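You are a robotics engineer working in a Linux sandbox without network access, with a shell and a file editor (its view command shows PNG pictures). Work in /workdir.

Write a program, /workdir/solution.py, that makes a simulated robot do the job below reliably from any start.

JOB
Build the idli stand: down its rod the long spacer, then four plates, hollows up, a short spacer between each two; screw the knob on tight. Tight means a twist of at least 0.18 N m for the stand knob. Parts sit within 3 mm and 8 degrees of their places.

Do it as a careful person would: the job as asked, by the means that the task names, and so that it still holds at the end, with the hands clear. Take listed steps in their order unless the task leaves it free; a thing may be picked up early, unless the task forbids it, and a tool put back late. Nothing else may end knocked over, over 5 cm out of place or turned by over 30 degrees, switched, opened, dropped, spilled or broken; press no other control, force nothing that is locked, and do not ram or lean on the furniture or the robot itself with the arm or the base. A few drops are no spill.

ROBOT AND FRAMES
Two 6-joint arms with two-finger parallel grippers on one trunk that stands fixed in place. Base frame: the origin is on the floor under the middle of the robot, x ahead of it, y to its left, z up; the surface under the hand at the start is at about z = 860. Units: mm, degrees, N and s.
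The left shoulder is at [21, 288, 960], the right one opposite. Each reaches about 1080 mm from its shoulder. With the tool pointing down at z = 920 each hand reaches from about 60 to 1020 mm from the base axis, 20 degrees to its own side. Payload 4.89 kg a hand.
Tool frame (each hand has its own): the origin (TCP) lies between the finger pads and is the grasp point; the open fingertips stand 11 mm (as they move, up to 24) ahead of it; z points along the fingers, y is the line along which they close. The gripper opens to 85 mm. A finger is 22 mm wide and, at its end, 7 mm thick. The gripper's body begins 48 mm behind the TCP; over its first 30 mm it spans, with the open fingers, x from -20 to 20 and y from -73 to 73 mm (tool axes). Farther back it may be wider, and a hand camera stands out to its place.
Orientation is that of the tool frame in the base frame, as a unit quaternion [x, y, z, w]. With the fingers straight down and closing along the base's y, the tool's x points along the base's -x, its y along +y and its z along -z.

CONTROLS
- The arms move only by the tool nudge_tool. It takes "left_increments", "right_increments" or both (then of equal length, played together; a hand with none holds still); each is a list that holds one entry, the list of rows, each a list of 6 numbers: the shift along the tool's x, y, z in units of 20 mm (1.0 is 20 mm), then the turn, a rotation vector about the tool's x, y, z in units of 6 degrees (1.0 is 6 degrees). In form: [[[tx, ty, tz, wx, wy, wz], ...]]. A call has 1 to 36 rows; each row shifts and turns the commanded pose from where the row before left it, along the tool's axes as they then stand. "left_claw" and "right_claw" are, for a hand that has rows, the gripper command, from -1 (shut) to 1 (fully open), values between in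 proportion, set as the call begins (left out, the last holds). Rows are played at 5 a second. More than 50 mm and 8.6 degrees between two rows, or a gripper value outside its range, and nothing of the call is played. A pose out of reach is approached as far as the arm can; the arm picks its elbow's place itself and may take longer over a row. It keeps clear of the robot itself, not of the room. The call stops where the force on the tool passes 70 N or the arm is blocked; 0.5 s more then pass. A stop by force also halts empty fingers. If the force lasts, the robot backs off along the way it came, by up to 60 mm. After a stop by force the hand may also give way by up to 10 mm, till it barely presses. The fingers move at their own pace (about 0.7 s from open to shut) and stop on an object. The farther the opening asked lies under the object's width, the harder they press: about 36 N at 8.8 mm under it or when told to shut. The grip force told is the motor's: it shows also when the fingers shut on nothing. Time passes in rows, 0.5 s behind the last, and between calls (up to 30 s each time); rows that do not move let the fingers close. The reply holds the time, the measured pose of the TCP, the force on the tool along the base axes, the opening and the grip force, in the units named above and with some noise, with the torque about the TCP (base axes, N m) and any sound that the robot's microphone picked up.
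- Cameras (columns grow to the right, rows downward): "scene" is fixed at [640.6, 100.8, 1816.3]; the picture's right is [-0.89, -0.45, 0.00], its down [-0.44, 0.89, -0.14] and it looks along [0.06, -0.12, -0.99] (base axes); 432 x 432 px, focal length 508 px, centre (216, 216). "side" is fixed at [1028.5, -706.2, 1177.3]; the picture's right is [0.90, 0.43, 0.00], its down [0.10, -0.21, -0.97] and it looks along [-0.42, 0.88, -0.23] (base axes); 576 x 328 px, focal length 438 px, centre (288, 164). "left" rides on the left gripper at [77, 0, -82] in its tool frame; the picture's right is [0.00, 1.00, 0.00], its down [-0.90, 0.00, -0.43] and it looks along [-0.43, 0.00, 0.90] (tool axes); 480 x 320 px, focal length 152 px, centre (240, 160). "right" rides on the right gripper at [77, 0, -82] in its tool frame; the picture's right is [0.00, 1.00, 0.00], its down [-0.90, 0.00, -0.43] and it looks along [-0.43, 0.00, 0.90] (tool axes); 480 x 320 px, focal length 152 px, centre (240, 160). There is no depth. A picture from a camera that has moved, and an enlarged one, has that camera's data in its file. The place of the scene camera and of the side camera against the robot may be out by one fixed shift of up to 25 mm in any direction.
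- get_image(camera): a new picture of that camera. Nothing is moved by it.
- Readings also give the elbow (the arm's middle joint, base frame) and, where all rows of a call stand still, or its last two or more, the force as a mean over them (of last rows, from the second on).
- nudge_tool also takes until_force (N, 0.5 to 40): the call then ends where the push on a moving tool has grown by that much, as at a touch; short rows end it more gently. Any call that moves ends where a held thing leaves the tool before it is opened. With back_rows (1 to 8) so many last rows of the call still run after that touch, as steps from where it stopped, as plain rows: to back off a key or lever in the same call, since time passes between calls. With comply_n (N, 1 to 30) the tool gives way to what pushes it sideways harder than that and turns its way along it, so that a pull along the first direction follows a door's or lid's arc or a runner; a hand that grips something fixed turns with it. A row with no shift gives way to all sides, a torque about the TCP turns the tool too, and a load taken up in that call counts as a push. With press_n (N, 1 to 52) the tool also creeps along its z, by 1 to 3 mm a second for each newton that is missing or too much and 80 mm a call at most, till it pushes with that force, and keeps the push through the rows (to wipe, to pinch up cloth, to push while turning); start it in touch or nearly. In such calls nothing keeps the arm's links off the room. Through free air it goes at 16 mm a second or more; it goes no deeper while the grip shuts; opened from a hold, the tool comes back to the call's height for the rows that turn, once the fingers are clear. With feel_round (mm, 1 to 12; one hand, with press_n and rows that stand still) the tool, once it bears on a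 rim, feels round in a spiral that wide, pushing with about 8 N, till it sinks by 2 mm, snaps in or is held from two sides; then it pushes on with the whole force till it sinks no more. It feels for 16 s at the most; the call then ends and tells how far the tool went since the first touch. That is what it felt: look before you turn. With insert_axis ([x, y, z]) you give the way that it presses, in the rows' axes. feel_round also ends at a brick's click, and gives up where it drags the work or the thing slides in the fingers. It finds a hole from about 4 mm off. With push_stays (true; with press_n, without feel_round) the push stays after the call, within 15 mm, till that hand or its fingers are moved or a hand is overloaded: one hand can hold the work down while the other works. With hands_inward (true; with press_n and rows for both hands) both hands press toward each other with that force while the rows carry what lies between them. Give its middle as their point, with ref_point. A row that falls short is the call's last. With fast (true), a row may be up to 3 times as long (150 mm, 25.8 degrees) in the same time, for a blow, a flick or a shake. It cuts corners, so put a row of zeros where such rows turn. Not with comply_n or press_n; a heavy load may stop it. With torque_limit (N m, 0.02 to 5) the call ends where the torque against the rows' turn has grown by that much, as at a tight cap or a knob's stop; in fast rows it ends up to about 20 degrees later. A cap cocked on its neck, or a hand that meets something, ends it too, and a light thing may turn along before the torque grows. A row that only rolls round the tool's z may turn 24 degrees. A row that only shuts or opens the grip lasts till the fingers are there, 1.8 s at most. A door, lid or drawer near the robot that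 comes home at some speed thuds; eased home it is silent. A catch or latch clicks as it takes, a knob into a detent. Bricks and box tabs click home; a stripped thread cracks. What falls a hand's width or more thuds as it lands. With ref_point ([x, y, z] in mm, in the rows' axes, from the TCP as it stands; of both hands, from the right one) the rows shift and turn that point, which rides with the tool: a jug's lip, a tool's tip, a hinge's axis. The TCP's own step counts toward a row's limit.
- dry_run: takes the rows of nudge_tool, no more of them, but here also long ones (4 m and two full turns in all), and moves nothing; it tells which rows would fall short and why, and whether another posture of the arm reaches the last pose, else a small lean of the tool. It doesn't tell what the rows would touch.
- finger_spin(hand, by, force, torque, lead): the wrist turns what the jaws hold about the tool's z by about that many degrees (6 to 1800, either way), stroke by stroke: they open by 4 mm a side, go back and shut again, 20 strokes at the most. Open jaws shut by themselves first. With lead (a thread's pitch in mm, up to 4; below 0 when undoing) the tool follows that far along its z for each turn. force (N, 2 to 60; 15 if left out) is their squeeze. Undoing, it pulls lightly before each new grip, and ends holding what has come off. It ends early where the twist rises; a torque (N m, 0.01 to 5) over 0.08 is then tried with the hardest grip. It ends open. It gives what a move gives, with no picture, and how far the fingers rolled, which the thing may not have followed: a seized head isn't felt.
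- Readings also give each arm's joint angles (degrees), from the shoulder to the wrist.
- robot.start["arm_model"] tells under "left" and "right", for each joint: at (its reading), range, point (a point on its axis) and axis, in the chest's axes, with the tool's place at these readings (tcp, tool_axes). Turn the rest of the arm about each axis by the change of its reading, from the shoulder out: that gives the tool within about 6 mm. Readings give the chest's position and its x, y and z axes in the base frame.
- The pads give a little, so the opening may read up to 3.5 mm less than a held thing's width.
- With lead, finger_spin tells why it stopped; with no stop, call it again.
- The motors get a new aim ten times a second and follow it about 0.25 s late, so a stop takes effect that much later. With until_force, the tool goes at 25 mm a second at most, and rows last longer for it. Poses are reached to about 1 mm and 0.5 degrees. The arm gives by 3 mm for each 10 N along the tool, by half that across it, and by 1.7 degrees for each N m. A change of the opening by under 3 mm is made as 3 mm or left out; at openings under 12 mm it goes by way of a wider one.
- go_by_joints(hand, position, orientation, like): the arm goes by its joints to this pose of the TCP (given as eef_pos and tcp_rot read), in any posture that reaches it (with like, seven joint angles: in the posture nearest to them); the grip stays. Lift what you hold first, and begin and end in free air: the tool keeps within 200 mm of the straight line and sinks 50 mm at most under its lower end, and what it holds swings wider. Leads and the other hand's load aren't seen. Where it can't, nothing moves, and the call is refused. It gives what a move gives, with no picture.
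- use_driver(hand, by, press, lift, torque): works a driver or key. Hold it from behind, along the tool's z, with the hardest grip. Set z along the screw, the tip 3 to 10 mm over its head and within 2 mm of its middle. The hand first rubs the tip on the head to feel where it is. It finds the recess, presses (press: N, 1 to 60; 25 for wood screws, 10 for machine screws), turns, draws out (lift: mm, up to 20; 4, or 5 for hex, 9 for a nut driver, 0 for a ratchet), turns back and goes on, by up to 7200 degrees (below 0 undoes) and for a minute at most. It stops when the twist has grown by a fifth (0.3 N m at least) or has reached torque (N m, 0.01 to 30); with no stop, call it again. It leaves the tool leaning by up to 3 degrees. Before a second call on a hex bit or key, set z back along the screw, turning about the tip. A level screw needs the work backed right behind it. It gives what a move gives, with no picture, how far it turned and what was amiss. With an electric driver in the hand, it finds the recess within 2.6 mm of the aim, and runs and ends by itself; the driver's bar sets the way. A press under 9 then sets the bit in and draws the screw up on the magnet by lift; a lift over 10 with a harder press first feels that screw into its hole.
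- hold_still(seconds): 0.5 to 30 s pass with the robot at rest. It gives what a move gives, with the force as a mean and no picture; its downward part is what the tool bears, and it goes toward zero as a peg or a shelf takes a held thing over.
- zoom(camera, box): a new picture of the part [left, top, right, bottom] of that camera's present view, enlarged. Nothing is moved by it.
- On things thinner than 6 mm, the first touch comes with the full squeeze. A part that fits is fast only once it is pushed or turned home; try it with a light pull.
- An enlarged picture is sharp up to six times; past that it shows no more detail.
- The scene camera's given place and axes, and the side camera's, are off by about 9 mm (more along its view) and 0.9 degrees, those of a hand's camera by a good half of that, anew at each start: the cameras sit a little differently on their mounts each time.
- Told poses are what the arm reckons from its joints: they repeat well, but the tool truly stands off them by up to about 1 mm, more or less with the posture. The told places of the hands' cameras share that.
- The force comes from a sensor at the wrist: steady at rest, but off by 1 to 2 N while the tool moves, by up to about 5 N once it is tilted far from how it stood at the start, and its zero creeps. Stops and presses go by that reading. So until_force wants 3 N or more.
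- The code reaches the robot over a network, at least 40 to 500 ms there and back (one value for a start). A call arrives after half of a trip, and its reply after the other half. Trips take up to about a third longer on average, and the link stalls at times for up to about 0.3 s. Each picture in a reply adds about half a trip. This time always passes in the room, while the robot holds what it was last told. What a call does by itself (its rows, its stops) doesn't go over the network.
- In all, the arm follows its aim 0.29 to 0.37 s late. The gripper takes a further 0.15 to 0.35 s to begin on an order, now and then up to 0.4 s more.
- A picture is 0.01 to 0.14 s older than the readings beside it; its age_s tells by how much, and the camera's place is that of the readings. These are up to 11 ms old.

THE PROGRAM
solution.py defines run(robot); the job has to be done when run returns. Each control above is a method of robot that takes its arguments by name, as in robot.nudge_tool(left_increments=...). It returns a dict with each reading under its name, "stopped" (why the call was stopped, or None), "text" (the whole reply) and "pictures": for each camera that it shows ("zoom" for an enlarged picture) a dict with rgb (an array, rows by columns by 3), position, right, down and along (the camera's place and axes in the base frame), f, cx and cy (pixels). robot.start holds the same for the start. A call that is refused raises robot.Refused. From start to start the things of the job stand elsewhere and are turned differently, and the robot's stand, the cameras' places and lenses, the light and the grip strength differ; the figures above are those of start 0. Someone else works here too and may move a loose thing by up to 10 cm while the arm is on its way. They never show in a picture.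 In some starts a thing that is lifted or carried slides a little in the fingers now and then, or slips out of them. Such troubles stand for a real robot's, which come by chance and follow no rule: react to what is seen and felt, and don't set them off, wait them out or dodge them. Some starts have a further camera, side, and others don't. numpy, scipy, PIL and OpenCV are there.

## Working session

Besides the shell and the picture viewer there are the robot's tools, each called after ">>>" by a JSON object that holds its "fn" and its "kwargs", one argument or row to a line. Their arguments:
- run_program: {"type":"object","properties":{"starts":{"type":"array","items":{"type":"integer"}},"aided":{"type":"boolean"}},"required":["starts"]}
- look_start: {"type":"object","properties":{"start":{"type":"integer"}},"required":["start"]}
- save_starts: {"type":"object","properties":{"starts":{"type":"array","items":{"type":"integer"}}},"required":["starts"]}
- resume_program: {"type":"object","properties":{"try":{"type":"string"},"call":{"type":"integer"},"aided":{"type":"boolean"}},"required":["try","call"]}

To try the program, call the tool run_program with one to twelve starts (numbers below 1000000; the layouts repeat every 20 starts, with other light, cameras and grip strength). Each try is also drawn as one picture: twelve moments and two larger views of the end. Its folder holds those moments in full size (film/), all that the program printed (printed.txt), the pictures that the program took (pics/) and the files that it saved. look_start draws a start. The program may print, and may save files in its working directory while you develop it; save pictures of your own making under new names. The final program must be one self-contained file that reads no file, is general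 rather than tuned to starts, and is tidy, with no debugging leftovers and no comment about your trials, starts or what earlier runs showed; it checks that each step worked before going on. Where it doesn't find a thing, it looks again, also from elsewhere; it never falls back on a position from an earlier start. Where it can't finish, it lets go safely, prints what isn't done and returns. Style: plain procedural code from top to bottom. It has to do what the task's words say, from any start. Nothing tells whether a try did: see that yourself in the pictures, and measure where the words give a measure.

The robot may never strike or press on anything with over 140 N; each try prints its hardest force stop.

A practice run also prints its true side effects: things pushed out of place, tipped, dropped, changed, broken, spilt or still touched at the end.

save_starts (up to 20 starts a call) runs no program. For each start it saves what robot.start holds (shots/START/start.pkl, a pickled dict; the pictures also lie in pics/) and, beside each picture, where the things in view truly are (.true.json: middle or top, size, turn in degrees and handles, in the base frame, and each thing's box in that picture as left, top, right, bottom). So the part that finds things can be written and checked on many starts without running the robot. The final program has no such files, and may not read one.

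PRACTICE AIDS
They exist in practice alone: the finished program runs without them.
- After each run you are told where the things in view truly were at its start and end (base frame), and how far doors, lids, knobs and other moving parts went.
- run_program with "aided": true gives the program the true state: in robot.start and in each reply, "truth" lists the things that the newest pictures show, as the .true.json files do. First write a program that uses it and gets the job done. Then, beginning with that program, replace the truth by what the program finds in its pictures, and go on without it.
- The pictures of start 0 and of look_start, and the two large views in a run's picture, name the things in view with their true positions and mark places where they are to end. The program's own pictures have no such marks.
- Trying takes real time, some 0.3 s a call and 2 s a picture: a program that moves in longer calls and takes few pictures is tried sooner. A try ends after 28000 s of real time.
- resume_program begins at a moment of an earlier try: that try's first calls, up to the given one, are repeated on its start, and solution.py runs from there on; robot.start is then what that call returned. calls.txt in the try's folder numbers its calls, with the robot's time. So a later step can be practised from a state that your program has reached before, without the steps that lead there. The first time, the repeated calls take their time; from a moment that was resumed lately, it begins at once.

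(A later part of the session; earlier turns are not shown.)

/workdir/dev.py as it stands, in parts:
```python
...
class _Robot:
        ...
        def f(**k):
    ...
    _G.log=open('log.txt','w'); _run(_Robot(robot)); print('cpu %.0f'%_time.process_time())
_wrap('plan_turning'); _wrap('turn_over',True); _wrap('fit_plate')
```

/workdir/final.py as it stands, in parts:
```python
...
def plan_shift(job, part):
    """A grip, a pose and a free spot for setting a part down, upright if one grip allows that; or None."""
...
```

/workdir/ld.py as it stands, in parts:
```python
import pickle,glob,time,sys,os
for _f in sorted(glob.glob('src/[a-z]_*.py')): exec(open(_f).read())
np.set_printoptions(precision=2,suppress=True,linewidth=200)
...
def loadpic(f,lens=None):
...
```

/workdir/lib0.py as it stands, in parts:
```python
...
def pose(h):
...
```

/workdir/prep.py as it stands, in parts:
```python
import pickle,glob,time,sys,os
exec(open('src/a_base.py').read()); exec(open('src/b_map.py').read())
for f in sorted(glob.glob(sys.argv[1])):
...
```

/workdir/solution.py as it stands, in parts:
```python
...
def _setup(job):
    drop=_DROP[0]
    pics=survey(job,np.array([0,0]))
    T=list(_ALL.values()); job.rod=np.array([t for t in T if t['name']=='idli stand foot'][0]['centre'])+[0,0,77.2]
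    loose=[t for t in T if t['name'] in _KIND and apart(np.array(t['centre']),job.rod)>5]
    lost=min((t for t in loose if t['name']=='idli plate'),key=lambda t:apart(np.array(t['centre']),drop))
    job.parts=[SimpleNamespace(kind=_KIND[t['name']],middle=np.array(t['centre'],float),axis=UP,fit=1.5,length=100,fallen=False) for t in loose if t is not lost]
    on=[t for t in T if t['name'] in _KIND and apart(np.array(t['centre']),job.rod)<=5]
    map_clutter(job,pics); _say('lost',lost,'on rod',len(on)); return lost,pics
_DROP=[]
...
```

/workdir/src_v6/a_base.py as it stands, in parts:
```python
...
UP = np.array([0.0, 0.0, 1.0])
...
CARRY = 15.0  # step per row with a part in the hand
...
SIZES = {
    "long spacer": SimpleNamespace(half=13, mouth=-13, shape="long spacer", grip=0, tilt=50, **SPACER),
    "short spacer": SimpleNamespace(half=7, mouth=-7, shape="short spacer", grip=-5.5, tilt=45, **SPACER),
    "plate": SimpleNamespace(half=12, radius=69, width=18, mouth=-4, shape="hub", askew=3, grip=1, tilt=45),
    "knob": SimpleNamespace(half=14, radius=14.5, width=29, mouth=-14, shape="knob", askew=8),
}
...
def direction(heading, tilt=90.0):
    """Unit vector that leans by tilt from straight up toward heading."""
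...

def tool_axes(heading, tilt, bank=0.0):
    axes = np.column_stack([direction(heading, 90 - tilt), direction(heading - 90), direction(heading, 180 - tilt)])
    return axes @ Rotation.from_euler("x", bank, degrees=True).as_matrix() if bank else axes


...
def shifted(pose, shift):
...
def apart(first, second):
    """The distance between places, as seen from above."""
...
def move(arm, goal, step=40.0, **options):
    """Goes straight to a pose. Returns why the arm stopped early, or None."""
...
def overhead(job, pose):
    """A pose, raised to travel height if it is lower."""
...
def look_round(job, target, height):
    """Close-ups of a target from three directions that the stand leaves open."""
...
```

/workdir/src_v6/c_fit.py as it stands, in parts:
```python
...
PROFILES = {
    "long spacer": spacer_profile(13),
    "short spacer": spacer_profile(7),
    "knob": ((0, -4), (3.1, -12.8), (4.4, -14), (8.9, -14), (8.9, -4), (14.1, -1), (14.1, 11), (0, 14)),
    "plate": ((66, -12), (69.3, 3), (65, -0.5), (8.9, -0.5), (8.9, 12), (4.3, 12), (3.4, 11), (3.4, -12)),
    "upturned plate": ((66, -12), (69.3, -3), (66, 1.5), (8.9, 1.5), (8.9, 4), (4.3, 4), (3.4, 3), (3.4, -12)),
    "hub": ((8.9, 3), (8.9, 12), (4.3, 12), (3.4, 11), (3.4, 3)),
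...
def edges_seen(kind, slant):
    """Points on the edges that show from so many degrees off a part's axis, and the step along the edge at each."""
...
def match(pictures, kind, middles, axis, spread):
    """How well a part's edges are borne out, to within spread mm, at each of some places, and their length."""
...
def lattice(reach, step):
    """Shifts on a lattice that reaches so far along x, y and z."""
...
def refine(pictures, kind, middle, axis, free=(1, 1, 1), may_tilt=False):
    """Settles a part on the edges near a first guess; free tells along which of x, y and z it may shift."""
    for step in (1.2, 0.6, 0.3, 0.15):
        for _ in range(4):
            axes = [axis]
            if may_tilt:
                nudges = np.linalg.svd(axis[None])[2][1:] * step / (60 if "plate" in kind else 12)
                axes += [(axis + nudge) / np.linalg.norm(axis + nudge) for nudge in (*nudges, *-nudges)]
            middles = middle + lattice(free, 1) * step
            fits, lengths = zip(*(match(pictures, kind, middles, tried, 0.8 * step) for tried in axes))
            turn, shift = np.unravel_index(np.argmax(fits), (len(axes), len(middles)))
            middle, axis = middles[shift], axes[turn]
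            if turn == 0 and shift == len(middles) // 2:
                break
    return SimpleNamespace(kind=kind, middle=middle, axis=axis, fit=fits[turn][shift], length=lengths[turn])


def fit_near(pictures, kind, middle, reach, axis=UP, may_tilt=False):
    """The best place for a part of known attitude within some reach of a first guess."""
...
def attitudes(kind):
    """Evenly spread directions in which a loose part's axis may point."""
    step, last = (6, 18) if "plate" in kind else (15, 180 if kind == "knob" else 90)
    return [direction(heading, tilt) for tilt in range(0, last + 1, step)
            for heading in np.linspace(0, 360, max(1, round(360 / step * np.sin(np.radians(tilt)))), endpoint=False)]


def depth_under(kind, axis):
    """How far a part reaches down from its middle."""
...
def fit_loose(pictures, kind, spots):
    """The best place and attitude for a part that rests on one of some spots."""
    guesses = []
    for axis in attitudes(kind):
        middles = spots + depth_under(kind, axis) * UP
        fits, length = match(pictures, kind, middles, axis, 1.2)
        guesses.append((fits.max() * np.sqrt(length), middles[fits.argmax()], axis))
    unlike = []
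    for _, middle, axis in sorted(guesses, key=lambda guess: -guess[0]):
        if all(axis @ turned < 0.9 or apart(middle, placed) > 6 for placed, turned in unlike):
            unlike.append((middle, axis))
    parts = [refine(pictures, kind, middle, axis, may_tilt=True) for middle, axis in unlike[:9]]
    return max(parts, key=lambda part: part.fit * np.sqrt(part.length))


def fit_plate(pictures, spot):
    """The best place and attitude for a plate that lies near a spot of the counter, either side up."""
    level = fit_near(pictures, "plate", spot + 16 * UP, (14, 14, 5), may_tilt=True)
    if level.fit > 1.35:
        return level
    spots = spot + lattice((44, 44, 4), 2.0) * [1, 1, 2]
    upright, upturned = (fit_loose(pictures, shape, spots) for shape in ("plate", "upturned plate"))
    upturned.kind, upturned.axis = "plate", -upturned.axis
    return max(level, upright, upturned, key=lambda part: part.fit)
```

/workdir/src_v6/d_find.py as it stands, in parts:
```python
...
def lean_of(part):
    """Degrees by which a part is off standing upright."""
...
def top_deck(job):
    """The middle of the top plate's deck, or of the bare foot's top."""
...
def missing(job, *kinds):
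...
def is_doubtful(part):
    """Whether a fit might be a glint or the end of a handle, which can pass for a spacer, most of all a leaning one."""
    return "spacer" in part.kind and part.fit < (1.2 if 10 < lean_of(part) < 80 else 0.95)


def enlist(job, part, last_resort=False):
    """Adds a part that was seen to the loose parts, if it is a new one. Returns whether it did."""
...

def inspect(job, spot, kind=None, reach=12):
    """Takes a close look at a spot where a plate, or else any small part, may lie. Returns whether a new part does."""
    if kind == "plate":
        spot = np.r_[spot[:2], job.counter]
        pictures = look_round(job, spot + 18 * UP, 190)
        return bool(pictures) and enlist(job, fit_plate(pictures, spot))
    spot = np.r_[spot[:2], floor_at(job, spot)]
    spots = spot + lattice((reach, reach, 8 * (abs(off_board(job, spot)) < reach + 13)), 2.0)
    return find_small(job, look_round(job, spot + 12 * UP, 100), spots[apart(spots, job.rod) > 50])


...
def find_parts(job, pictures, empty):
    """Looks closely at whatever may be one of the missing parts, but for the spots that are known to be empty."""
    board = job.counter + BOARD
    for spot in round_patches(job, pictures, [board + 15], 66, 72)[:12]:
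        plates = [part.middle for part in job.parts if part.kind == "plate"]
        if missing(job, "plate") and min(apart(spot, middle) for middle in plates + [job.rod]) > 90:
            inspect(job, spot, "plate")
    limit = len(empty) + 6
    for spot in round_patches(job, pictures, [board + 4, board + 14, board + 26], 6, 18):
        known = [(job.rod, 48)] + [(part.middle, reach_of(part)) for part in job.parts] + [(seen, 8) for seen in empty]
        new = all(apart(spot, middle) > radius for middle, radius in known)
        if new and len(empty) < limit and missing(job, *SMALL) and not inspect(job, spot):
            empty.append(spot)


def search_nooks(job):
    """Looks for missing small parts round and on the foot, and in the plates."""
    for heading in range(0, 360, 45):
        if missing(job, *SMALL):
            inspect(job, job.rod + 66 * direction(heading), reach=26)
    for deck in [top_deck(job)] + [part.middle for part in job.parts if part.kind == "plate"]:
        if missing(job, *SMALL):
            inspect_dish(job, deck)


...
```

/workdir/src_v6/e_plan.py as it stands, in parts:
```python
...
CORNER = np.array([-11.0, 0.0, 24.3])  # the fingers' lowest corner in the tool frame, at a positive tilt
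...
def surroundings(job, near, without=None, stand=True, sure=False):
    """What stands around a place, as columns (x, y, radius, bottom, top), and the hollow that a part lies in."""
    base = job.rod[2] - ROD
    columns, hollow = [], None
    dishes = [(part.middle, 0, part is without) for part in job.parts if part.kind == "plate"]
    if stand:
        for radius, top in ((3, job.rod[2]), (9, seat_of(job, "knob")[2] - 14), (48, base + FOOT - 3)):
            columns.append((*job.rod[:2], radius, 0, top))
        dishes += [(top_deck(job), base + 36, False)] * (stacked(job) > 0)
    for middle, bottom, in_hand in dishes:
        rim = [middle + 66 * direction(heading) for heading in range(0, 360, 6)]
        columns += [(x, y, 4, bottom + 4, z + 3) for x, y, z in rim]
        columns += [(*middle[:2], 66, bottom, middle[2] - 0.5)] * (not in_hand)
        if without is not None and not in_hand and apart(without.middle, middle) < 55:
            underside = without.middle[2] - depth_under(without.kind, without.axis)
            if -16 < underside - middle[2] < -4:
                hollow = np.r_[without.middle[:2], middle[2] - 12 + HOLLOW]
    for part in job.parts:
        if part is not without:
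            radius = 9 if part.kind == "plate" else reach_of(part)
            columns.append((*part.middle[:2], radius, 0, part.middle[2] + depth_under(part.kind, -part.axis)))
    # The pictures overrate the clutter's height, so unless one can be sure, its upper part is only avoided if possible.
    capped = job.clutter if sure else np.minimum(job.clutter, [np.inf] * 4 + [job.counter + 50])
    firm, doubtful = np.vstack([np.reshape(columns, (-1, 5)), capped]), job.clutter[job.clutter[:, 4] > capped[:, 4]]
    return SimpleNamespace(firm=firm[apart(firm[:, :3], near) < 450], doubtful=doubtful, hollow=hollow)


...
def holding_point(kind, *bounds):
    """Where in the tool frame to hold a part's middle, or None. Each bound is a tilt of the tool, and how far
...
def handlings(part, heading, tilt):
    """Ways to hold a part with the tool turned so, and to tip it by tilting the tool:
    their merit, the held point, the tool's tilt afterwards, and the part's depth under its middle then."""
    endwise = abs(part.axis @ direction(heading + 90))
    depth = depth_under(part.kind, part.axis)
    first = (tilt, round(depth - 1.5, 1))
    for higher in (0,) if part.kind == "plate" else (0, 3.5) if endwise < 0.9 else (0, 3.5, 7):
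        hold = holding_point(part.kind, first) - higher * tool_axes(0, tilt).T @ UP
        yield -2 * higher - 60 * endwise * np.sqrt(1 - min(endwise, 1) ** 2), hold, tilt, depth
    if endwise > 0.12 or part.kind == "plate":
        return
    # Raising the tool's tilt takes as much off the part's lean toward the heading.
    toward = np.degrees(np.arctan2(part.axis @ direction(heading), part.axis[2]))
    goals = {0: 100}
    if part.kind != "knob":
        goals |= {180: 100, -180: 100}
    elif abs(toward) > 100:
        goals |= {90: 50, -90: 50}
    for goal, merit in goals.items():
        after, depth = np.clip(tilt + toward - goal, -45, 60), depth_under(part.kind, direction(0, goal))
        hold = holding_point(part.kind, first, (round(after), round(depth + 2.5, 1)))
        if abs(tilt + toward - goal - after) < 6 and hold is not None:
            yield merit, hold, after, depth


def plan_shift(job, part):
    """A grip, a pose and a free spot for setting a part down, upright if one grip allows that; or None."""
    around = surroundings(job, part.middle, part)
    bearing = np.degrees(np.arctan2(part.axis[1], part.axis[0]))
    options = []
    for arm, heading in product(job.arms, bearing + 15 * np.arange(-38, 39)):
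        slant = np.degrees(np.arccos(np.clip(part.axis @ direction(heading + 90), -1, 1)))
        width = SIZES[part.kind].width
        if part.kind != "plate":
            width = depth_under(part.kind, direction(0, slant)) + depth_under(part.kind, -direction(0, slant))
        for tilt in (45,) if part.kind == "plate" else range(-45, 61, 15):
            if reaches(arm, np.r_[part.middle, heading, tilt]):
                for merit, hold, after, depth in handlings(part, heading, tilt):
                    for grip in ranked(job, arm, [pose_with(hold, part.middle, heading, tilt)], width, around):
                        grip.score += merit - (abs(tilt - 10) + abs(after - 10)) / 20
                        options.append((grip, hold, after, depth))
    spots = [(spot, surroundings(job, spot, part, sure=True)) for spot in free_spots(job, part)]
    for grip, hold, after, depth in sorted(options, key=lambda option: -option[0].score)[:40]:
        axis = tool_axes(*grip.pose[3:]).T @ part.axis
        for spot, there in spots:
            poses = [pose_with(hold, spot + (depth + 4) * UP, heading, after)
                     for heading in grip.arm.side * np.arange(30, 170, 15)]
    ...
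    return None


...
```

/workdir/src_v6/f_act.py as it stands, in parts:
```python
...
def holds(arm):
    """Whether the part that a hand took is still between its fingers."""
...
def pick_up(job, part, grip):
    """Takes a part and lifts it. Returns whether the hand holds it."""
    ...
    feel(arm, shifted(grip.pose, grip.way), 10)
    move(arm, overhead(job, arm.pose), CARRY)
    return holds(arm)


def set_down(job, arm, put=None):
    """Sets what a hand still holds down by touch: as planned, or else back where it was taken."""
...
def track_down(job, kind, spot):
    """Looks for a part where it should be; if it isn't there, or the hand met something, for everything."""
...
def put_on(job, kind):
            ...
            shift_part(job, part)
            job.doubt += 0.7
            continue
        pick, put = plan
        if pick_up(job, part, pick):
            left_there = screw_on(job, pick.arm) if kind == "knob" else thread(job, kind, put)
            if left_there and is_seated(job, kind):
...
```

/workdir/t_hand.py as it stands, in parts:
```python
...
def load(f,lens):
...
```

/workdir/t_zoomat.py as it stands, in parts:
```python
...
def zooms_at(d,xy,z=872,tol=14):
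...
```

```bash
cd /workdir && python - <<'E'
import re
def sub(f,a,b):
    s=open(f).read(); assert s.count(a)==1,(f,a,s.count(a)); open(f,'w').write(s.replace(a,b))
c='src/c_fit.py'; d='src/d_find.py'; e='src/e_plan.py'; f='src/f_act.py'
sub(c,'"plate": ((66, -12),','"plate": ((40, -12),')
sub(c,'"upturned plate": ((66, -12),','"upturned plate": ((9, -12),')
sub(c,'''    step, last = (6, 18) if "plate" in kind else (15, 180 if kind == "knob" else 90)
''','''    step, last = {"plate": (10, 80), "upturned plate": (10, 30), "knob": (15, 180)}.get(kind, (15, 90))
''')
sub(c,'''        fits, length = match(pictures, kind, middles, axis, 1.2)
''','''        fits, length = match(pictures, kind, middles, axis, 2.5 if "plate" in kind else 1.2)
''')
s=open(c).read(); i=s.index('def fit_plate'); open(c,'w').write(s[:i].rstrip('\n')+'\n\n\n')
print(repr(s[-60:]))
sub(d,'''    """Whether a fit might be a glint or the end of a handle, which can pass for a spacer, most of all a leaning one."""
    return "spacer" in part.kind and part.fit < (1.2 if 10 < lean_of(part) < 80 else 0.95)
''','''    """Whether a fit might be something else: a lid can pass for a plate, and a glint for a leaning spacer."""
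    return part.kind != "knob" and part.fit < (1.2 if "spacer" in part.kind and 10 < lean_of(part) < 80 else 0.95)
''')
sub(d,'''def inspect(job, spot, kind=None, reach=12):
    """Takes a close look at a spot where a plate, or else any small part, may lie. Returns whether a new part does."""
    if kind == "plate":
        spot = np.r_[spot[:2], job.counter]
        pictures = look_round(job, spot + 18 * UP, 190)
        return bool(pictures) and enlist(job, fit_plate(pictures, spot))
''','''def inspect_plate(job, spot, reach):
    """Looks for a plate near a spot: level, leaning on something, or upside down. Returns whether a new one is there."""
    levels = [job.counter + 4] + [top_deck(job)[2]] * int(apart(spot, job.rod) < 80)
    pictures = look_round(job, np.r_[spot[:2], levels[-1] + 14], 4.2 * reach)
    if not pictures:
        return False
    level = fit_near(pictures, "plate", np.r_[spot[:2], job.counter + 16], (14, 14, 5), may_tilt=True)
    if level.fit > 1.35 and enlist(job, level):
        return True
    spots = np.vstack([np.r_[spot[:2], z] + lattice((reach, reach, 5), 5.0) for z in levels])
    for middle in [job.rod] + [part.middle for part in job.parts]:
        spots = spots[apart(spots, middle) > 14]
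    upright, upturned = (fit_loose(pictures, shape, spots) for shape in ("plate", "upturned plate"))
    upturned.kind, upturned.axis = "plate", -upturned.axis
    return any(enlist(job, plate) for plate in sorted((level, upright, upturned), key=lambda plate: -plate.fit))


def inspect(job, spot, kind=None, reach=12):
    """Takes a close look at a spot where a plate, or else any small part, may lie. Returns whether a new part does."""
    if kind == "plate":
        return inspect_plate(job, spot, 65)
''')
sub(d,'''            inspect(job, spot, "plate")
''','''            inspect_plate(job, spot, 45)
''')
sub(d,'''    """Looks for missing small parts round and on the foot, and in the plates."""
''','''    """Looks for missing parts round and on the stand, and on the loose plates."""
    plates = [part.middle for part in job.parts if part.kind == "plate"]
    for spot in [job.rod + 60 * direction(heading) for heading in range(0, 360, 90)] + plates:
        if missing(job, "plate"):
            inspect(job, spot, "plate")
''')
sub(d,'''    for deck in [top_deck(job)] + [part.middle for part in job.parts if part.kind == "plate"]:
''','''    for deck in [top_deck(job)] + plates:
''')
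sub(e,'''    dishes = [(part.middle, 0, part is without) for part in job.parts if part.kind == "plate"]
''','''    dishes = [(part.middle, part.axis, 0, part is without) for part in job.parts if part.kind == "plate"]
''')
sub(e,'''[(top_deck(job), base + 36, False)]''','''[(top_deck(job), UP, base + 36, False)]''')
sub(e,'''    for middle, bottom, in_hand in dishes:
        rim = [middle + 66 * direction(heading) for heading in range(0, 360, 6)]
''','''    for middle, axis, bottom, in_hand in dishes:
        rim = [middle + 66 * direction(heading)[:2] @ square_to(axis) for heading in range(0, 360, 6)]
''')
sub(c,'''np.linalg.svd(axis[None])[2][1:] * step''','''square_to(axis) * step''')
sub('src/a_base.py','''def tool_axes(''','''def square_to(axis):
    """Two unit vectors that are square to an axis and to each other."""
    return np.linalg.svd(axis[None])[2][1:]


def tool_axes(''')
sub(e,'''    if kind == "plate":
        return CORNER - tool_axes(0, bounds[0][0]).T @ UP
''','')
sub(e,'''    endwise = abs(part.axis @ direction(heading + 90))
    depth = depth_under(part.kind, part.axis)
    first = (tilt, round(depth - 1.5, 1))
    for higher in (0,) if part.kind == "plate" else (0, 3.5) if endwise < 0.9 else (0, 3.5, 7):
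''','''    endwise = abs(part.axis @ direction(heading + 90))
    # Raising the tool's tilt takes as much off the part's lean toward the heading.
    toward = np.degrees(np.arctan2(part.axis @ direction(heading), part.axis[2]))
    if part.kind == "plate":
        if endwise < 0.2 and -46 < tilt + toward < 51:
            yield -60 * endwise, holding_point("plate", (round(tilt + toward), -1)), tilt + toward, SIZES["plate"].half
        return
    depth = depth_under(part.kind, part.axis)
    first = (tilt, round(depth - 1.5, 1))
    for higher in (0, 3.5) if endwise < 0.9 else (0, 3.5, 7):
''')
sub(e,'''    if endwise > 0.12 or part.kind == "plate":
        return
    # Raising the tool's tilt takes as much off the part's lean toward the heading.
    toward = np.degrees(np.arctan2(part.axis @ direction(heading), part.axis[2]))
''','''    if endwise > 0.12:
        return
''')
sub(e,'''for tilt in (45,) if part.kind == "plate" else range(-45, 61, 15):''','''for tilt in range(-45, 61, 15):''')
sub(f,'''    move(arm, overhead(job, arm.pose), CARRY)
    return holds(arm)
''','''    hanging = max(depth_under(part.kind, part.axis) - SIZES[part.kind].half, 0)
    move(arm, shifted(overhead(job, arm.pose), hanging * UP), CARRY)
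    return holds(arm)
''')
sub(f,'''        pick, put = plan
        if pick_up(job, part, pick):
''','''        (pick, put), spot = plan, part.middle
        if pick_up(job, part, pick):
''')
sub(f,'''                return
        job.doubt += 0.7
        set_down(job, pick.arm)
        track_down(job, kind, part.middle)
''','''                return
            if not holds(pick.arm):
                spot = job.rod if left_there else pick.arm.pose[:3]
        job.doubt += 0.7
        set_down(job, pick.arm)
        track_down(job, kind, spot)
''')
E
sed -i "s/_wrap('fit_plate')/_wrap('inspect_plate',True)/" dev.py; sh build.sh; awk 'length>120' final.py; grep -n -B4 -A3 "finding the parts" final.py; cat t_up3.py | head -30
```

```text
'rn max(level, upright, upturned, key=lambda part: part.fit)\n'
1384 final.py
    """Looks for a plate near a spot: level, leaning on something, or upside down. Returns whether a new one is there."""
603-
604-
605-
606-
607:# ---------------------------------------------------------------- finding the parts
608-
609-def lean_of(part):
610-    """Degrees by which a part is off standing upright."""
from t_zoomat import *
for d,xy,arm in (('runs/028_start210',(346,672),'left'),('runs/029_start210',(345,671),'left'),('runs/028_start210',(600,325),'left'),('runs/028_start213',(750,-175),'right'),('runs/028_start217',(803,331),'left')):
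    t=open(d+'/log.txt').read(); lens={n:eval(l) for n,l,c in re.findall(r'calibrate (\w+) = None (\[.*\]) ([\d.]+)',t)}
    fs=[f for f in zooms_at(d,xy,876,12) if json.load(open(f[:-4]+'.json'))['f']<800]
    k=[int(os.path.basename(f).split('_')[0]) for f in fs]
    tr=[fs[i:i+3] for i in range(len(fs)-2) if k[i+2]-k[i]<8][:3]
    for T in tr:
        P=[loadpic(f,lens[arm]) for f in T]; t0=time.process_time()
        p=fit_plate(P,np.array([*xy,859.7])); print(d[5:],T[0][-13:],p.middle,'%.1f %.2f %.1fs'%(lean_of(p),p.fit,time.process_time()-t0))
```

```bash
cd /workdir && python - <<'E'
s=open('src/c_fit.py').read(); open('src/c_fit.py','w').write(s.rstrip('\n')+'\n')
s=open('src/d_find.py').read()
s=s.replace("Looks for a plate near a spot: level, leaning on something, or upside down. Returns whether a new one is there.","Looks for a plate near a spot: level, leaning on something, or upturned. Returns whether a new one is there.")
open('src/d_find.py','w').write(s)
E
sh build.sh; awk 'length>120' final.py; cat > t_drop3.py <<'E'
from t_zoomat import *
exec(open('ld.py').read())
D=[pickle.load(open(f,'rb')) for f in sorted(glob.glob('runs/0[34]*/drop.pkl'))]
G={}
def look_round(job,t,h): return G['p']
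def arms():
    R=[]
    for n,s in (('left',-1),('right',1)):
        a=SimpleNamespace(name=n,side=s,base=np.array([60,-420.*s,960]),load=None); a.rest=np.r_[a.base+[340,-30*s,240],90.*s,0]; R.append(a)
    return R
for d in D:
    job=SimpleNamespace(**d['job']); job.arms=arms(); job.chance=np.random.default_rng(0); G['p']=d['pics']; t=time.process_time()
    r=inspect(job,d['drop'],'plate'); b=job.parts[-1]
    print(r,b.middle-d['lost']['centre'],'%.1f/%d fit %.2f'%(lean_of(b),d['lost']['tilt'],b.fit),'%.0fs'%(time.process_time()-t),len(job.maybe))
    t=time.process_time(); p=plan_shift(job,b)
    print('    ',p and (p[0].arm.name,p[0].pose,p[0].way,round(p[0].score),p[1].pose,p[2]),'%.0fs'%(time.process_time()-t))
for d,xy,arm in (('runs/028_start210',(346,672),'left'),('runs/029_start210',(345,671),'left'),('runs/028_start210',(600,325),'left'),('runs/028_start213',(750,-175),'right'),('runs/028_start217',(803,331),'left'),
   ('runs/031_start301',(1040,615),'left'),('runs/031_start301',(1102,-688),'right'),('runs/031_start301',(748,-395),'right'),('runs/034_start331',(1103,-622),'right')):
    t=open(d+'/log.txt').read(); lens={n:eval(l) for n,l,c in re.findall(r'calibrate (\w+) = None (\[.*\]) ([\d.]+)',t)}
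    fs=[f for f in zooms_at(d,xy,876,12) if json.load(open(f[:-4]+'.json'))['f']<800]
    k=[int(os.path.basename(f).split('_')[0]) for f in fs]
    tr=[fs[i:i+3] for i in range(len(fs)-2) if k[i+2]-k[i]<8][:2]
    for T in tr:
        G['p']=[loadpic(f,lens[arm]) for f in T]; t0=time.process_time()
        job=SimpleNamespace(**D[0]['job']); job.parts=[]; job.maybe=[]; job.rod=np.array([0,0,1021.]); job.counter=859.8
        r=inspect_plate(job,np.array([*xy,859.7]),45)
        print(d[5:],xy,r,[(p.middle,round(lean_of(p),1),round(p.fit,2)) for p in job.parts+job.maybe],'%.1fs'%(time.process_time()-t0))
E
python t_drop3.py
```

```text
1382 final.py
True [-0.1   0.05  0.47] 14.6/15 fit 1.50 4s 0
     ('left', array([597.66, 269.99, 921.2 , -75.85,  15.  ]), array([ 0.,  0., 35.]), -14, array([ 426.99, -148.86,  903.39,  -60.  ,   29.1 ]), array([ 430.96, -155.74,  859.76])) 1s
True [-0.6   0.2   1.36] 13.3/14 fit 1.86 5s 0
     None 1s
True [1.3  0.55 1.16] 30.9/32 fit 1.95 11s 0
     ('left', array([ 687.79,   16.31,  934.66, -149.89,    0.  ]), array([ 0.,  0., 35.]), -25, array([398.93, 175.57, 903.84, -60.  , -30.02]), array([395.3 , 181.86, 860.28])) 0s
True [-1.4  -0.05  0.59] 76.8/76 fit 1.20 10s 0
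     ('right', array([672.57, 123.77, 948.44, 140.26, -45.  ]), array([ 0.,  0., 35.]), 0, array([ 576.76, -140.24,  903.39,   45.  ,   31.85]), array([ 583.  , -134.  ,  859.92])) 0s
True [ 0.4  -0.6  -2.57] 33.6/35 fit 1.16 10s 0
     ('right', array([ 583.02,   16.73, 1031.7 ,   63.26,   15.  ]), array([ 0.,  0., 35.]), 41, array([395.51, 194.02, 903.11, 150.  , -18.6 ]), array([399.  , 192.  , 859.46])) 0s
True [-1.2  -1.15 -2.05] 38.4/39 fit 1.48 10s 0
     None 0s
028_start210 (346, 672) True [(array([345.5 , 671.35, 863.6 ]), np.float64(0.6), np.float64(1.44))] 0.2s
028_start210 (346, 672) True [(array([345.5, 671.4, 863.6]), np.float64(1.0), np.float64(1.42))] 0.2s
029_start210 (345, 671) True [(array([320.6 , 710.85, 870.35]), np.float64(179.7), np.float64(1.75))] 2.2s
028_start210 (600, 325) True [(array([600.7, 325.7, 879.8]), np.float64(0.0), np.float64(2.06))] 0.1s
028_start210 (600, 325) True [(array([600.55, 325.7 , 879.8 ]), np.float64(0.0), np.float64(1.87))] 0.2s
031_start301 (748, -395) False [] 1.9s
031_start301 (748, -395) False [] 1.8s
```

```bash
cd /workdir && head -12 t_zoomat.py; sed 's#src/\[a-z\]#src_v6/[a-z]#' ld.py > /tmp/ld6.py; (sed -n 1p t_up3.py; echo "exec(open('/tmp/ld6.py').read())"; sed 1d t_up3.py) > /tmp/t6.py; PYTHONPATH=. python /tmp/t6.py; grep -n "346\|345" runs/028_start210/log.txt | head -5; grep -n "fit_plate\|turn_over" runs/029_start210/log.txt | cut -c1-200
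```

```text
from ld import *
def zooms_at(d,xy,z=872,tol=14):
    out=[]
    for f in sorted(glob.glob(d+'/pics/*zoom.png'),key=lambda f:int(os.path.basename(f).split('_')[0])):
        j=json.load(open(f[:-4]+'.json')); p={k:(np.array(v) if isinstance(v,list) else v) for k,v in j.items()}
        w,h=Image.open(f).size
        if apart(on_level(p,np.array([w/2,h/2]),z),np.array([*xy,0]))<tol: out.append(f)
    return out
if __name__=='__main__':
    print(' '.join(zooms_at(sys.argv[1],[float(v) for v in sys.argv[2:4]])))
245: 345   770       - feel [716.8 152.1 938.1 -25.9  30. ] = 0.25 at[717.4 152.4 939.2] F[-1.7 -0.3  1. ] Tz0.14 op40.8 G0.1 
246: 346   770       - fit_near long spacer = long spacer@[722.9 149.6 883.9] lean66.3 fit1.37  
332: 481  1024   - plan_shift long spacer@[354.8 -49.4 866.8] lean89.9 fit1.04 = (<right [346.7 -43.1 885.5 142.2 -45. ] way[ 0.  0. 35.] w16 g29 sc136>,<right [438.9 192.9 886.9 105.   45.1] way[ 0.  0. 35.] w16 g29 sc42>,[434.  211.  859.7])  3s
333: 481  1024   > pick_up  long spacer@[354.8 -49.4 866.8] lean89.9 fit1.04 <right [346.7 -43.1 885.5 142.2 -45. ] way[ 0.  0. 35.] w16 g29 sc136>
334: 481  1024     > reach_round  long spacer@[354.8 -49.4 866.8] lean89.9 fit1.04 <right [346.7 -43.1 885.5 142.2 -45. ] way[ 0.  0. 35.] w16 g29 sc136>
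15: 107  1750     - fit_plate [ 599.  -294.   871.6] = plate@[ 588.5 -277.2  868.1] lean176.4 fit0.29  
21: 114  1763     - fit_plate [355.  656.  871.6] = plate@[345.4 671.  870.9] lean180.0 fit1.82  
65: 160  1880   > turn_over  plate@[345.4 671.  870.9] lean180.0 fit1.82 <left [ 382.8  606.2  919.3 -150.     0.   -60. ] way[ 0.  0. 35.] w72 g85 sc38> <left [ 273.2  690.4  919.3 -105.     0.    60
84: 189  1938   < turn_over = None  
89: 195  1950       - fit_plate [345.4 671.  871.6] = plate@[366.3 691.1 873.6] lean174.9 fit0.18  
105: 244  2030         - fit_plate [ 593.  -306.   871.6] = plate@[ 597.9 -285.7  877.2] lean1.2 fit0.28  
111: 250  2043         - fit_plate [ 801.  -282.   871.6] = plate@[ 819.6 -285.9  874.3] lean174.3 fit0.35  
117: 257  2060         - fit_plate [583.  594.  871.6] = plate@[606.2 604.4 879.3] lean165.3 fit0.18  
123: 263  2072         - fit_plate [409.  750.  871.6] = plate@[392.6 741.1 875.4] lean171.5 fit0.15  
129: 271  2096         - fit_plate [953.  104.  871.6] = plate@[977.8 100.2 875.6] lean177.1 fit0.16  
135: 279  2117         - fit_plate [953.  316.  871.6] = plate@[974.2 332.7 869. ] lean179.3 fit0.21  
141: 285  2129         - fit_plate [727.  648.  871.6] = plate@[701.3 644.  871.7] lean163.9 fit0.13  
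147: 292  2145         - fit_plate [ 419.  -460.   871.6] = plate@[ 423.4 -466.   876.3] lean180.0 fit0.15  
153: 301  2171         - fit_plate [867.  690.  871.6] = plate@[895.5 682.2 873.2] lean167.1 fit0.32  
159: 310  2197         - fit_plate [ 861.  -420.   871.6] = plate@[ 882.8 -398.5  871.8] lean1.6 fit0.18  
165: 346  2247         - fit_plate [ 599.  -296.   871.6] = plate@[ 589.1 -278.6  870.1] lean178.5 fit0.32  
171: 352  2260         - fit_plate [ 799.  -280.   871.6] = plate@[ 820.  -290.7  874.6] lean180.0 fit0.27  
177: 359  2278         - fit_plate [345.  678.  871.6] = plate@[323.4 708.  870.2] lean175.6 fit0.94  
187: 359  2278   > turn_over  plate@[323.4 708.  870.2] lean175.6 fit0.94 <left [248.6 708.  918.6 -90.    0.   60. ] way[ 0.  0. 35.] w72 g85 sc40> <left [ 360.7  643.2  918.6 -150.     0.   -60. ] w
205: 388  2335   < turn_over = None  
210: 394  2347       - fit_plate [323.4 708.  871.6] = plate@[326.2 702.7 871.8] lean0.3 fit1.60  Traceback (most recent call last):
  File "/tmp/t6.py", line 1, in <module>
    from t_zoomat import *
  File "/workdir/t_zoomat.py", line 1, in <module>
    from ld import *
  File "/workdir/ld.py", line 2, in <module>
    for _f in sorted(glob.glob('src/[a-z]_*.py')): exec(open(_f).read())
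                                                   ~~~~^^^^^^^^^^^^^^^^^
  File "<string>", line 5, in <module>
ModuleNotFoundError: No module named 'cv2'
```

```bash
cd /workdir && cp /tmp/t6.py t6.py && python t6.py; rm t6.py
```

```text
028_start210 /966_zoom.png [345.55 671.7  870.05] 179.9 1.67 8.9s
028_start210 1008_zoom.png [345.4  671.55 870.05] 179.9 1.60 9.5s
028_start210 1035_zoom.png [348.15 675.7  869.9 ] 179.7 1.61 10.0s
029_start210 /982_zoom.png [320.55 710.85 870.35] 179.7 1.75 9.7s
028_start210 /055_zoom.png [600.7  325.7  880.25] 0.2 1.78 0.2s
028_start210 /253_zoom.png [600.55 325.7  880.4 ] 0.5 1.66 0.2s
028_start210 /456_zoom.png [600.7  325.45 880.3 ] 0.2 1.89 0.2s
```

```bash
cd /workdir && cat > t.py <<'E'
exec(open('ld.py').read())
for first in [((66,-12),),((40,-12),),((40,-12),(66,-2))]:
    PROFILES['plate']=first+((69.3, 3), (65, -0.5), (8.9, -0.5), (8.9, 12), (4.3, 12), (3.4, 11), (3.4, -12)); edges_seen.cache_clear()
    for s in (0,21,36):
        p,_=edges_seen('plate',s); r=np.round(np.hypot(p[:,0],p[:,1]),1); print(first,s,dict(zip(*[x.tolist() for x in np.unique(r,return_counts=True)])))
E
python t.py
```

```text
((66, -12),) 0 {3.4: 16, 4.3: 16, 8.9: 64, 65.0: 48, 69.3: 48}
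((66, -12),) 21 {3.4: 16, 4.3: 16, 8.9: 53, 65.0: 48, 69.3: 48}
((66, -12),) 36 {3.4: 16, 4.3: 16, 8.9: 53, 65.0: 48, 69.3: 48}
((40, -12),) 0 {3.4: 16, 4.3: 16, 8.9: 64, 69.3: 48}
((40, -12),) 21 {3.4: 16, 4.3: 16, 8.9: 53, 69.3: 48}
((40, -12),) 36 {3.4: 16, 4.3: 16, 8.9: 53, 69.3: 48}
((40, -12), (66, -2)) 0 {3.4: 16, 4.3: 16, 8.9: 64, 65.0: 48, 69.3: 48}
((40, -12), (66, -2)) 21 {3.4: 16, 4.3: 16, 8.9: 53, 65.0: 48, 69.3: 48}
((40, -12), (66, -2)) 36 {3.4: 16, 4.3: 16, 8.9: 53, 65.0: 48, 66.0: 11, 69.3: 48}
```

```bash
cd /workdir && python - <<'E'
s=open('src/c_fit.py').read()
s=s.replace('"plate": ((40, -12), (69.3, 3),','"plate": ((40, -12), (66, -2), (69.3, 3),')
open('src/c_fit.py','w').write(s)
s=open('src/d_find.py').read()
s=s.replace("if level.fit > 1.35 and enlist(job, level):","if level.fit > 1.35 and level.middle[2] > job.counter + 9 and enlist(job, level):")
open('src/d_find.py','w').write(s)
E
sh build.sh; awk 'length>120' final.py; python t_drop3.py
```

```text
1382 final.py
True [ 0.05 -0.1   0.52] 14.9/15 fit 1.41 7s 0
     ('left', array([597.79, 269.83, 921.25, -74.53,  15.  ]), array([ 0.,  0., 35.]), -14, array([ 426.91, -148.72,  903.34,  -60.  ,   29.44]), array([ 430.96, -155.74,  859.76])) 1s
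True [-0.45  0.4   1.56] 13.3/14 fit 1.54 7s 0
     None 1s
True [1.3  0.55 1.31] 31.0/32 fit 1.63 15s 0
     ('left', array([ 687.79,   16.31,  934.81, -149.95,    0.  ]), array([ 0.,  0., 35.]), -25, array([398.96, 175.52, 903.82, -60.  , -30.15]), array([395.3 , 181.86, 860.28])) 0s
True [-1.3  -0.2   0.74] 77.1/76 fit 1.25 16s 0
     ('right', array([672.8 , 123.78, 948.59, 139.79, -45.  ]), array([ 0.,  0., 35.]), 0, array([ 576.68, -140.32,  903.36,   45.  ,   32.08]), array([ 583.  , -134.  ,  859.92])) 0s
True [ 0.55 -0.15  1.08] 34.9/35 fit 1.21 15s 0
     ('right', array([ 583.56,   17.93, 1036.09,   63.29,   15.  ]), array([ 0.,  0., 35.]), 41, array([394.  , 194.89, 903.15, 150.  , -19.9 ]), array([399.  , 192.  , 859.46])) 0s
True [-1.5  -1.   -1.09] 38.5/39 fit 1.22 16s 0
     None 0s
028_start210 (346, 672) True [(array([345.55, 671.7 , 870.05]), np.float64(179.9), np.float64(1.67))] 2.7s
028_start210 (346, 672) True [(array([345.4 , 671.55, 870.05]), np.float64(179.9), np.float64(1.6))] 2.3s
029_start210 (345, 671) True [(array([320.6 , 710.85, 870.35]), np.float64(179.7), np.float64(1.75))] 2.4s
028_start210 (600, 325) True [(array([600.7 , 325.85, 879.8 ]), np.float64(0.0), np.float64(1.71))] 0.2s
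028_start210 (600, 325) True [(array([600.7 , 325.85, 879.8 ]), np.float64(0.0), np.float64(1.64))] 0.2s
031_start301 (748, -395) False [] 2.4s
031_start301 (748, -395) False [] 2.2s
```

```bash
cd /workdir && sed -i "s/    map_clutter(job,pics); _say/    map_clutter(job,pics); job.clutter=job.clutter[apart(job.clutter[:,:3],np.array(lost['centre']))>95]; _say/" hook_drop.txt && sed -i "s/job.arms=arms(); /job.arms=arms(); job.clutter=job.clutter[apart(job.clutter[:,:3],np.array(d['lost']['centre']))>95]; /" t_drop3.py && python t_drop3.py | head -12
```

```text
True [ 0.05 -0.1   0.52] 14.9/15 fit 1.41 5s 0
     ('right', array([598.1 , 262.3 , 917.15,  90.47,  15.  ]), array([ 0.,  0., 35.]), 41, array([ 430.94, -155.77,  901.26,   60.  ,    0.08]), array([ 430.96, -155.74,  859.76])) 1s
True [-0.45  0.4   1.56] 13.3/14 fit 1.54 6s 0
     ('left', array([ 680.55,  162.53,  910.56, -181.86,    0.  ]), array([ 0.,  0., 35.]), 38, array([ 583.65, -198.78,  903.54,  -60.  ,   13.31]), array([ 584.81, -200.79,  860.35])) 1s
True [1.3  0.55 1.31] 31.0/32 fit 1.63 15s 0
     ('left', array([ 691.44,   15.28,  932.97, -164.95,   15.  ]), array([ 0.,  0., 35.]), 36, array([397.41, 178.2 , 903.67, -60.  , -16.02]), array([395.3 , 181.86, 860.28])) 1s
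True [-1.3  -0.2   0.74] 77.1/76 fit 1.25 15s 0
     ('right', array([672.8 , 123.78, 948.59, 139.79, -45.  ]), array([ 0.,  0., 35.]), 36, array([ 576.68, -140.32,  903.36,   45.  ,   32.08]), array([ 583.  , -134.  ,  859.92])) 0s
True [ 0.55 -0.15  1.08] 34.9/35 fit 1.21 15s 0
     ('right', array([ 583.56,   17.93, 1036.09,   63.29,   15.  ]), array([ 0.,  0., 35.]), 41, array([394.  , 194.89, 903.15, 150.  , -19.9 ]), array([399.  , 192.  , 859.46])) 0s
True [-1.5  -1.   -1.09] 38.5/39 fit 1.22 15s 0
     ('left', array([522.82, 216.27, 921.65, -33.22,  45.  ]), array([ 0.,  0., 35.]), 39, array([429.11,   6.67, 901.83, -60.  ,   6.47]), array([430.6 ,   4.08, 859.5 ])) 0s
```

```bash
cd /workdir && cat > hook_rec.txt <<'E'
_SKIP=0;_ONLY=True
def _at_drop(job,drop): track_down(job,'plate',drop)
E
cat final.py dev.py resume_hook.txt hook_drop.txt hook_rec.txt > solution.py; python -m py_compile solution.py
```

```text
(no output)
```

>>> {"fn": "resume_program", "kwargs": {
  "try": "034_start336",
  "call": 227,
  "aided": true
}}

```text
start 336: the program ran to its end; ended at 727 s after 126 calls; force stops 0; side effects: none; picture: runs/045_start336/film.png
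truly, at the start (base frame, mm): long spacer middle [613.0, 42.0, 881.0], turned 0.0 degrees; idli plate middle [600.0, 325.0, 880.0], turned -90.0 degrees; short spacer middle [578.0, 11.0, 875.0], turned 66.0 degrees; idli plate middle [750.0, 325.0, 880.0], turned -65.0 degrees; short spacer middle [565.0, -60.0, 875.0], turned -90.0 degrees; idli plate middle [750.0, 150.0, 880.0], turned -40.0 degrees; short spacer middle [565.0, 60.0, 875.0], turned -90.0 degrees; idli plate middle [750.0, -25.0, 880.0], turned -15.0 degrees; stand knob middle [542.0, -174.0, 874.0], turned -38.0 degrees; coconut half middle [590.0, -290.0, 885.0], turned -90.0 degrees; idli stand foot middle [600.0, 150.0, 944.0], turned -90.0 degrees; peanut meal bowl middle [550.0, -390.0, 879.0], turned -90.0 degrees; coconut scraper crank middle [810.0, -227.0, 970.0], turned to 0.0 degrees (shut 0.0, open 360.0); blue parts board middle [675.0, 150.0, 864.0], turned -90.0 degrees; rolling pin middle [700.0, 485.0, 879.0], turned -90.0 degrees
truly, at the end (base frame, mm): idli plate middle [601.0, 150.0, 940.0], turned -166.0 degrees; short spacer middle [600.0, 150.0, 959.0], turned 82.0 degrees; idli plate middle [750.0, 325.0, 880.0], turned -65.0 degrees; short spacer middle [565.0, -60.0, 875.0], turned -90.0 degrees; idli plate middle [601.0, 150.0, 910.0], turned -71.0 degrees; short spacer middle [601.0, 150.0, 929.0], turned 108.0 degrees; idli plate middle [750.0, -25.0, 880.0], turned -15.0 degrees; stand knob middle [542.0, -174.0, 874.0], turned -38.0 degrees; peanut meal bowl middle [550.0, -390.0, 879.0], turned -90.0 degrees; spice box lid middle [650.0, -580.0, 932.0], turned -90.0 degrees; coconut half middle [590.0, -290.0, 885.0], turned -90.0 degrees; round spice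 box middle [650.0, -580.0, 888.0], turned -90.0 degrees; rolling pin middle [700.0, 485.0, 879.0], turned -90.0 degrees; round rolling board middle [635.0, 650.0, 877.0], turned -90.0 degrees
truly, parts that move: coconut scraper crank turns from 0 (shut) to 360 (open) degrees: 0 at the start, 0 to 0 on the way, 0 at the end; coffee mill crank turns from 0 (shut) to 360 (open) degrees: 0 at the start, 0 to 0 on the way, 0 at the end; lime press lever turns from 0 (shut) to 100 (open) degrees: 100 at the start, 100 to 100 on the way, 100 at the end
Not finished: test over. Still to be put on: short spacer, plate, short spacer, plate, knob.
cpu 13
```

>>> {"fn": "resume_program", "kwargs": {
  "try": "034_start329",
  "call": 459,
  "aided": true
}}

```text
start 329: the program ran to its end; ended at 1565 s after 183 calls; force stops 0; side effects: none; picture: runs/046_start329/film.png
truly, at the start (base frame, mm): long spacer middle [615.0, -38.0, 881.0], turned 110.0 degrees; idli plate middle [600.0, 225.0, 880.0], turned -90.0 degrees; short spacer middle [565.0, -100.0, 875.0], turned -90.0 degrees; idli plate middle [750.0, 225.0, 880.0], turned -65.0 degrees; short spacer middle [565.0, -160.0, 875.0], turned -90.0 degrees; idli plate middle [750.0, 50.0, 880.0], turned -40.0 degrees; short spacer middle [552.0, -34.0, 875.0], turned 115.0 degrees; idli plate middle [750.0, -125.0, 880.0], turned -15.0 degrees; stand knob middle [514.0, -137.0, 874.0], turned 8.0 degrees; idli stand foot middle [600.0, 50.0, 944.0], turned -90.0 degrees; blue parts board middle [675.0, 50.0, 864.0], turned -90.0 degrees; coconut half middle [590.0, -390.0, 885.0], turned -90.0 degrees; peanut meal bowl middle [550.0, -490.0, 879.0], turned -90.0 degrees; rolling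 pin middle [700.0, 385.0, 879.0], turned -90.0 degrees; coconut scraper crank middle [810.0, -327.0, 970.0], turned to 0.0 degrees (shut 0.0, open 360.0)
truly, at the end (base frame, mm): idli plate middle [601.0, 48.0, 910.0], turned -103.0 degrees; idli plate middle [601.0, 48.0, 1000.0], turned 30.0 degrees; idli plate middle [601.0, 48.0, 940.0], turned 44.0 degrees; idli plate middle [601.0, 48.0, 970.0], turned 11.0 degrees; stand knob middle [601.0, 48.0, 1026.0], turned -12.0 degrees; peanut meal bowl middle [550.0, -490.0, 879.0], turned -90.0 degrees; coconut half middle [590.0, -390.0, 885.0], turned -90.0 degrees; round rolling board middle [635.0, 550.0, 877.0], turned -90.0 degrees; spice box lid middle [650.0, -680.0, 932.0], turned -90.0 degrees; rolling pin middle [700.0, 385.0, 879.0], turned -90.0 degrees
truly, parts that move: coconut scraper crank turns from 0 (shut) to 360 (open) degrees: 0 at the start, 0 to 0 on the way, 0 at the end; coffee mill crank turns from 0 (shut) to 360 (open) degrees: 0 at the start, 0 to 0 on the way, 0 at the end; lime press lever turns from 0 (shut) to 100 (open) degrees: 100 at the start, 100 to 100 on the way, 100 at the end; puri press lid turns from 0 (shut) to 100 (open) degrees: 100 at the start, 100 to 100 on the way, 100 at the end
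Not finished: test over. Still to be put on: knob.
cpu 15
```

>>> {"fn": "resume_program", "kwargs": {
  "try": "031_start301",
  "call": 485,
  "aided": true
}}

```text
start 301: the program ran to its end; ended at 2143 s after 324 calls; force stops 0; side effects: none; picture: runs/047_start301/film.png
truly, at the start (base frame, mm): long spacer middle [775.0, -40.0, 881.0], turned -90.0 degrees; idli plate middle [750.0, 225.0, 880.0], turned -90.0 degrees; short spacer middle [712.0, -92.0, 875.0], turned 83.0 degrees; idli plate middle [900.0, 225.0, 880.0], turned -65.0 degrees; short spacer middle [715.0, -160.0, 875.0], turned -90.0 degrees; idli plate middle [900.0, 50.0, 880.0], turned -40.0 degrees; short spacer middle [698.0, -32.0, 875.0], turned -14.0 degrees; idli plate middle [900.0, -125.0, 880.0], turned -15.0 degrees; stand knob middle [755.0, -162.0, 882.0], turned 169.0 degrees; idli stand foot middle [750.0, 50.0, 944.0], turned -90.0 degrees; coconut half middle [740.0, -390.0, 885.0], turned -90.0 degrees; peanut meal bowl middle [700.0, -490.0, 879.0], turned -90.0 degrees; blue parts board middle [825.0, 50.0, 864.0], turned -90.0 degrees
truly, at the end (base frame, mm): idli plate middle [749.0, 49.0, 940.0], turned -97.0 degrees; idli plate middle [750.0, 49.0, 1000.0], turned -163.0 degrees; idli plate middle [749.0, 49.0, 910.0], turned -53.0 degrees; idli plate middle [750.0, 49.0, 970.0], turned -19.0 degrees; stand knob middle [749.0, 49.0, 1026.0], turned 77.0 degrees; peanut meal bowl middle [700.0, -490.0, 879.0], turned -90.0 degrees
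truly, parts that move: coffee mill crank turns from 0 (shut) to 360 (open) degrees: 0 at the start, 0 to 0 on the way, 0 at the end; coconut scraper crank turns from 0 (shut) to 360 (open) degrees: 0 at the start, 0 to 0 on the way, 0 at the end; lime press lever turns from 0 (shut) to 100 (open) degrees: 100 at the start, 100 to 100 on the way, 100 at the end
Not finished: test over. Still to be put on: knob.
cpu 30
```

>>> {"fn": "resume_program", "kwargs": {
  "try": "034_start330",
  "call": 159,
  "aided": true
}}

```text
start 330: the program ran to its end; ended at 554 s after 128 calls; force stops 0; side effects: none; picture: runs/048_start330/film.png
truly, at the start (base frame, mm): long spacer middle [625.0, 60.0, 881.0], turned -90.0 degrees; idli plate middle [600.0, 325.0, 880.0], turned -90.0 degrees; short spacer middle [565.0, 0.0, 875.0], turned -90.0 degrees; idli plate middle [750.0, 325.0, 880.0], turned -65.0 degrees; short spacer middle [565.0, -60.0, 875.0], turned -90.0 degrees; idli plate middle [750.0, 150.0, 880.0], turned -40.0 degrees; short spacer middle [546.0, 72.0, 875.0], turned -67.0 degrees; idli plate middle [750.0, -25.0, 880.0], turned -15.0 degrees; stand knob middle [510.0, -2.0, 874.0], turned 44.0 degrees; coconut half middle [590.0, -290.0, 885.0], turned -90.0 degrees; coconut scraper crank middle [810.0, -227.0, 970.0], turned to 0.0 degrees (shut 0.0, open 360.0); rolling pin middle [700.0, 485.0, 879.0], turned -90.0 degrees; peanut meal bowl middle [550.0, -390.0, 879.0], turned -90.0 degrees; idli stand foot middle [600.0, 150.0, 944.0], turned -90.0 degrees; blue parts board middle [675.0, 150.0, 864.0], turned -90.0 degrees; round rolling board middle [635.0, 650.0, 877.0], turned -90.0 degrees
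truly, at the end (base frame, mm): long spacer middle [600.0, 151.0, 893.0], turned 9.0 degrees; idli plate middle [600.0, 151.0, 910.0], turned -110.0 degrees; short spacer middle [565.0, 0.0, 875.0], turned -90.0 degrees; idli plate middle [750.0, 325.0, 880.0], turned -65.0 degrees; short spacer middle [565.0, -60.0, 875.0], turned -90.0 degrees; idli plate middle [432.0, -155.0, 872.0], turned -96.0 degrees; short spacer middle [600.0, 151.0, 929.0], turned -54.0 degrees; idli plate middle [750.0, -25.0, 880.0], turned -15.0 degrees; stand knob middle [510.0, -2.0, 874.0], turned 44.0 degrees; peanut meal bowl middle [550.0, -390.0, 879.0], turned -90.0 degrees; spice box lid middle [650.0, -580.0, 932.0], turned -90.0 degrees; coconut half middle [590.0, -290.0, 885.0], turned -90.0 degrees; round spice box middle [650.0, -580.0, 888.0], turned -90.0 degrees; rolling pin middle [700.0, 485.0, 879.0], turned -90.0 degrees; round rolling board middle [635.0, 650.0, 877.0], turned -90.0 degrees
truly, parts that move: coconut scraper crank turns from 0 (shut) to 360 (open) degrees: 0 at the start, 0 to 0 on the way, 0 at the end; third top prep drawer slides from 0 (shut) to 290 (open) mm: 0 at the start, 0 to 0 on the way, 0 at the end; coffee mill crank turns from 0 (shut) to 360 (open) degrees: 0 at the start, 0 to 0 on the way, 0 at the end; puri press lid turns from 0 (shut) to 100 (open) degrees: 100 at the start, 100 to 100 on the way, 100 at the end
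Not finished: test over. Still to be put on: short spacer, plate, short spacer, plate, short spacer, plate, knob.
cpu 13
```

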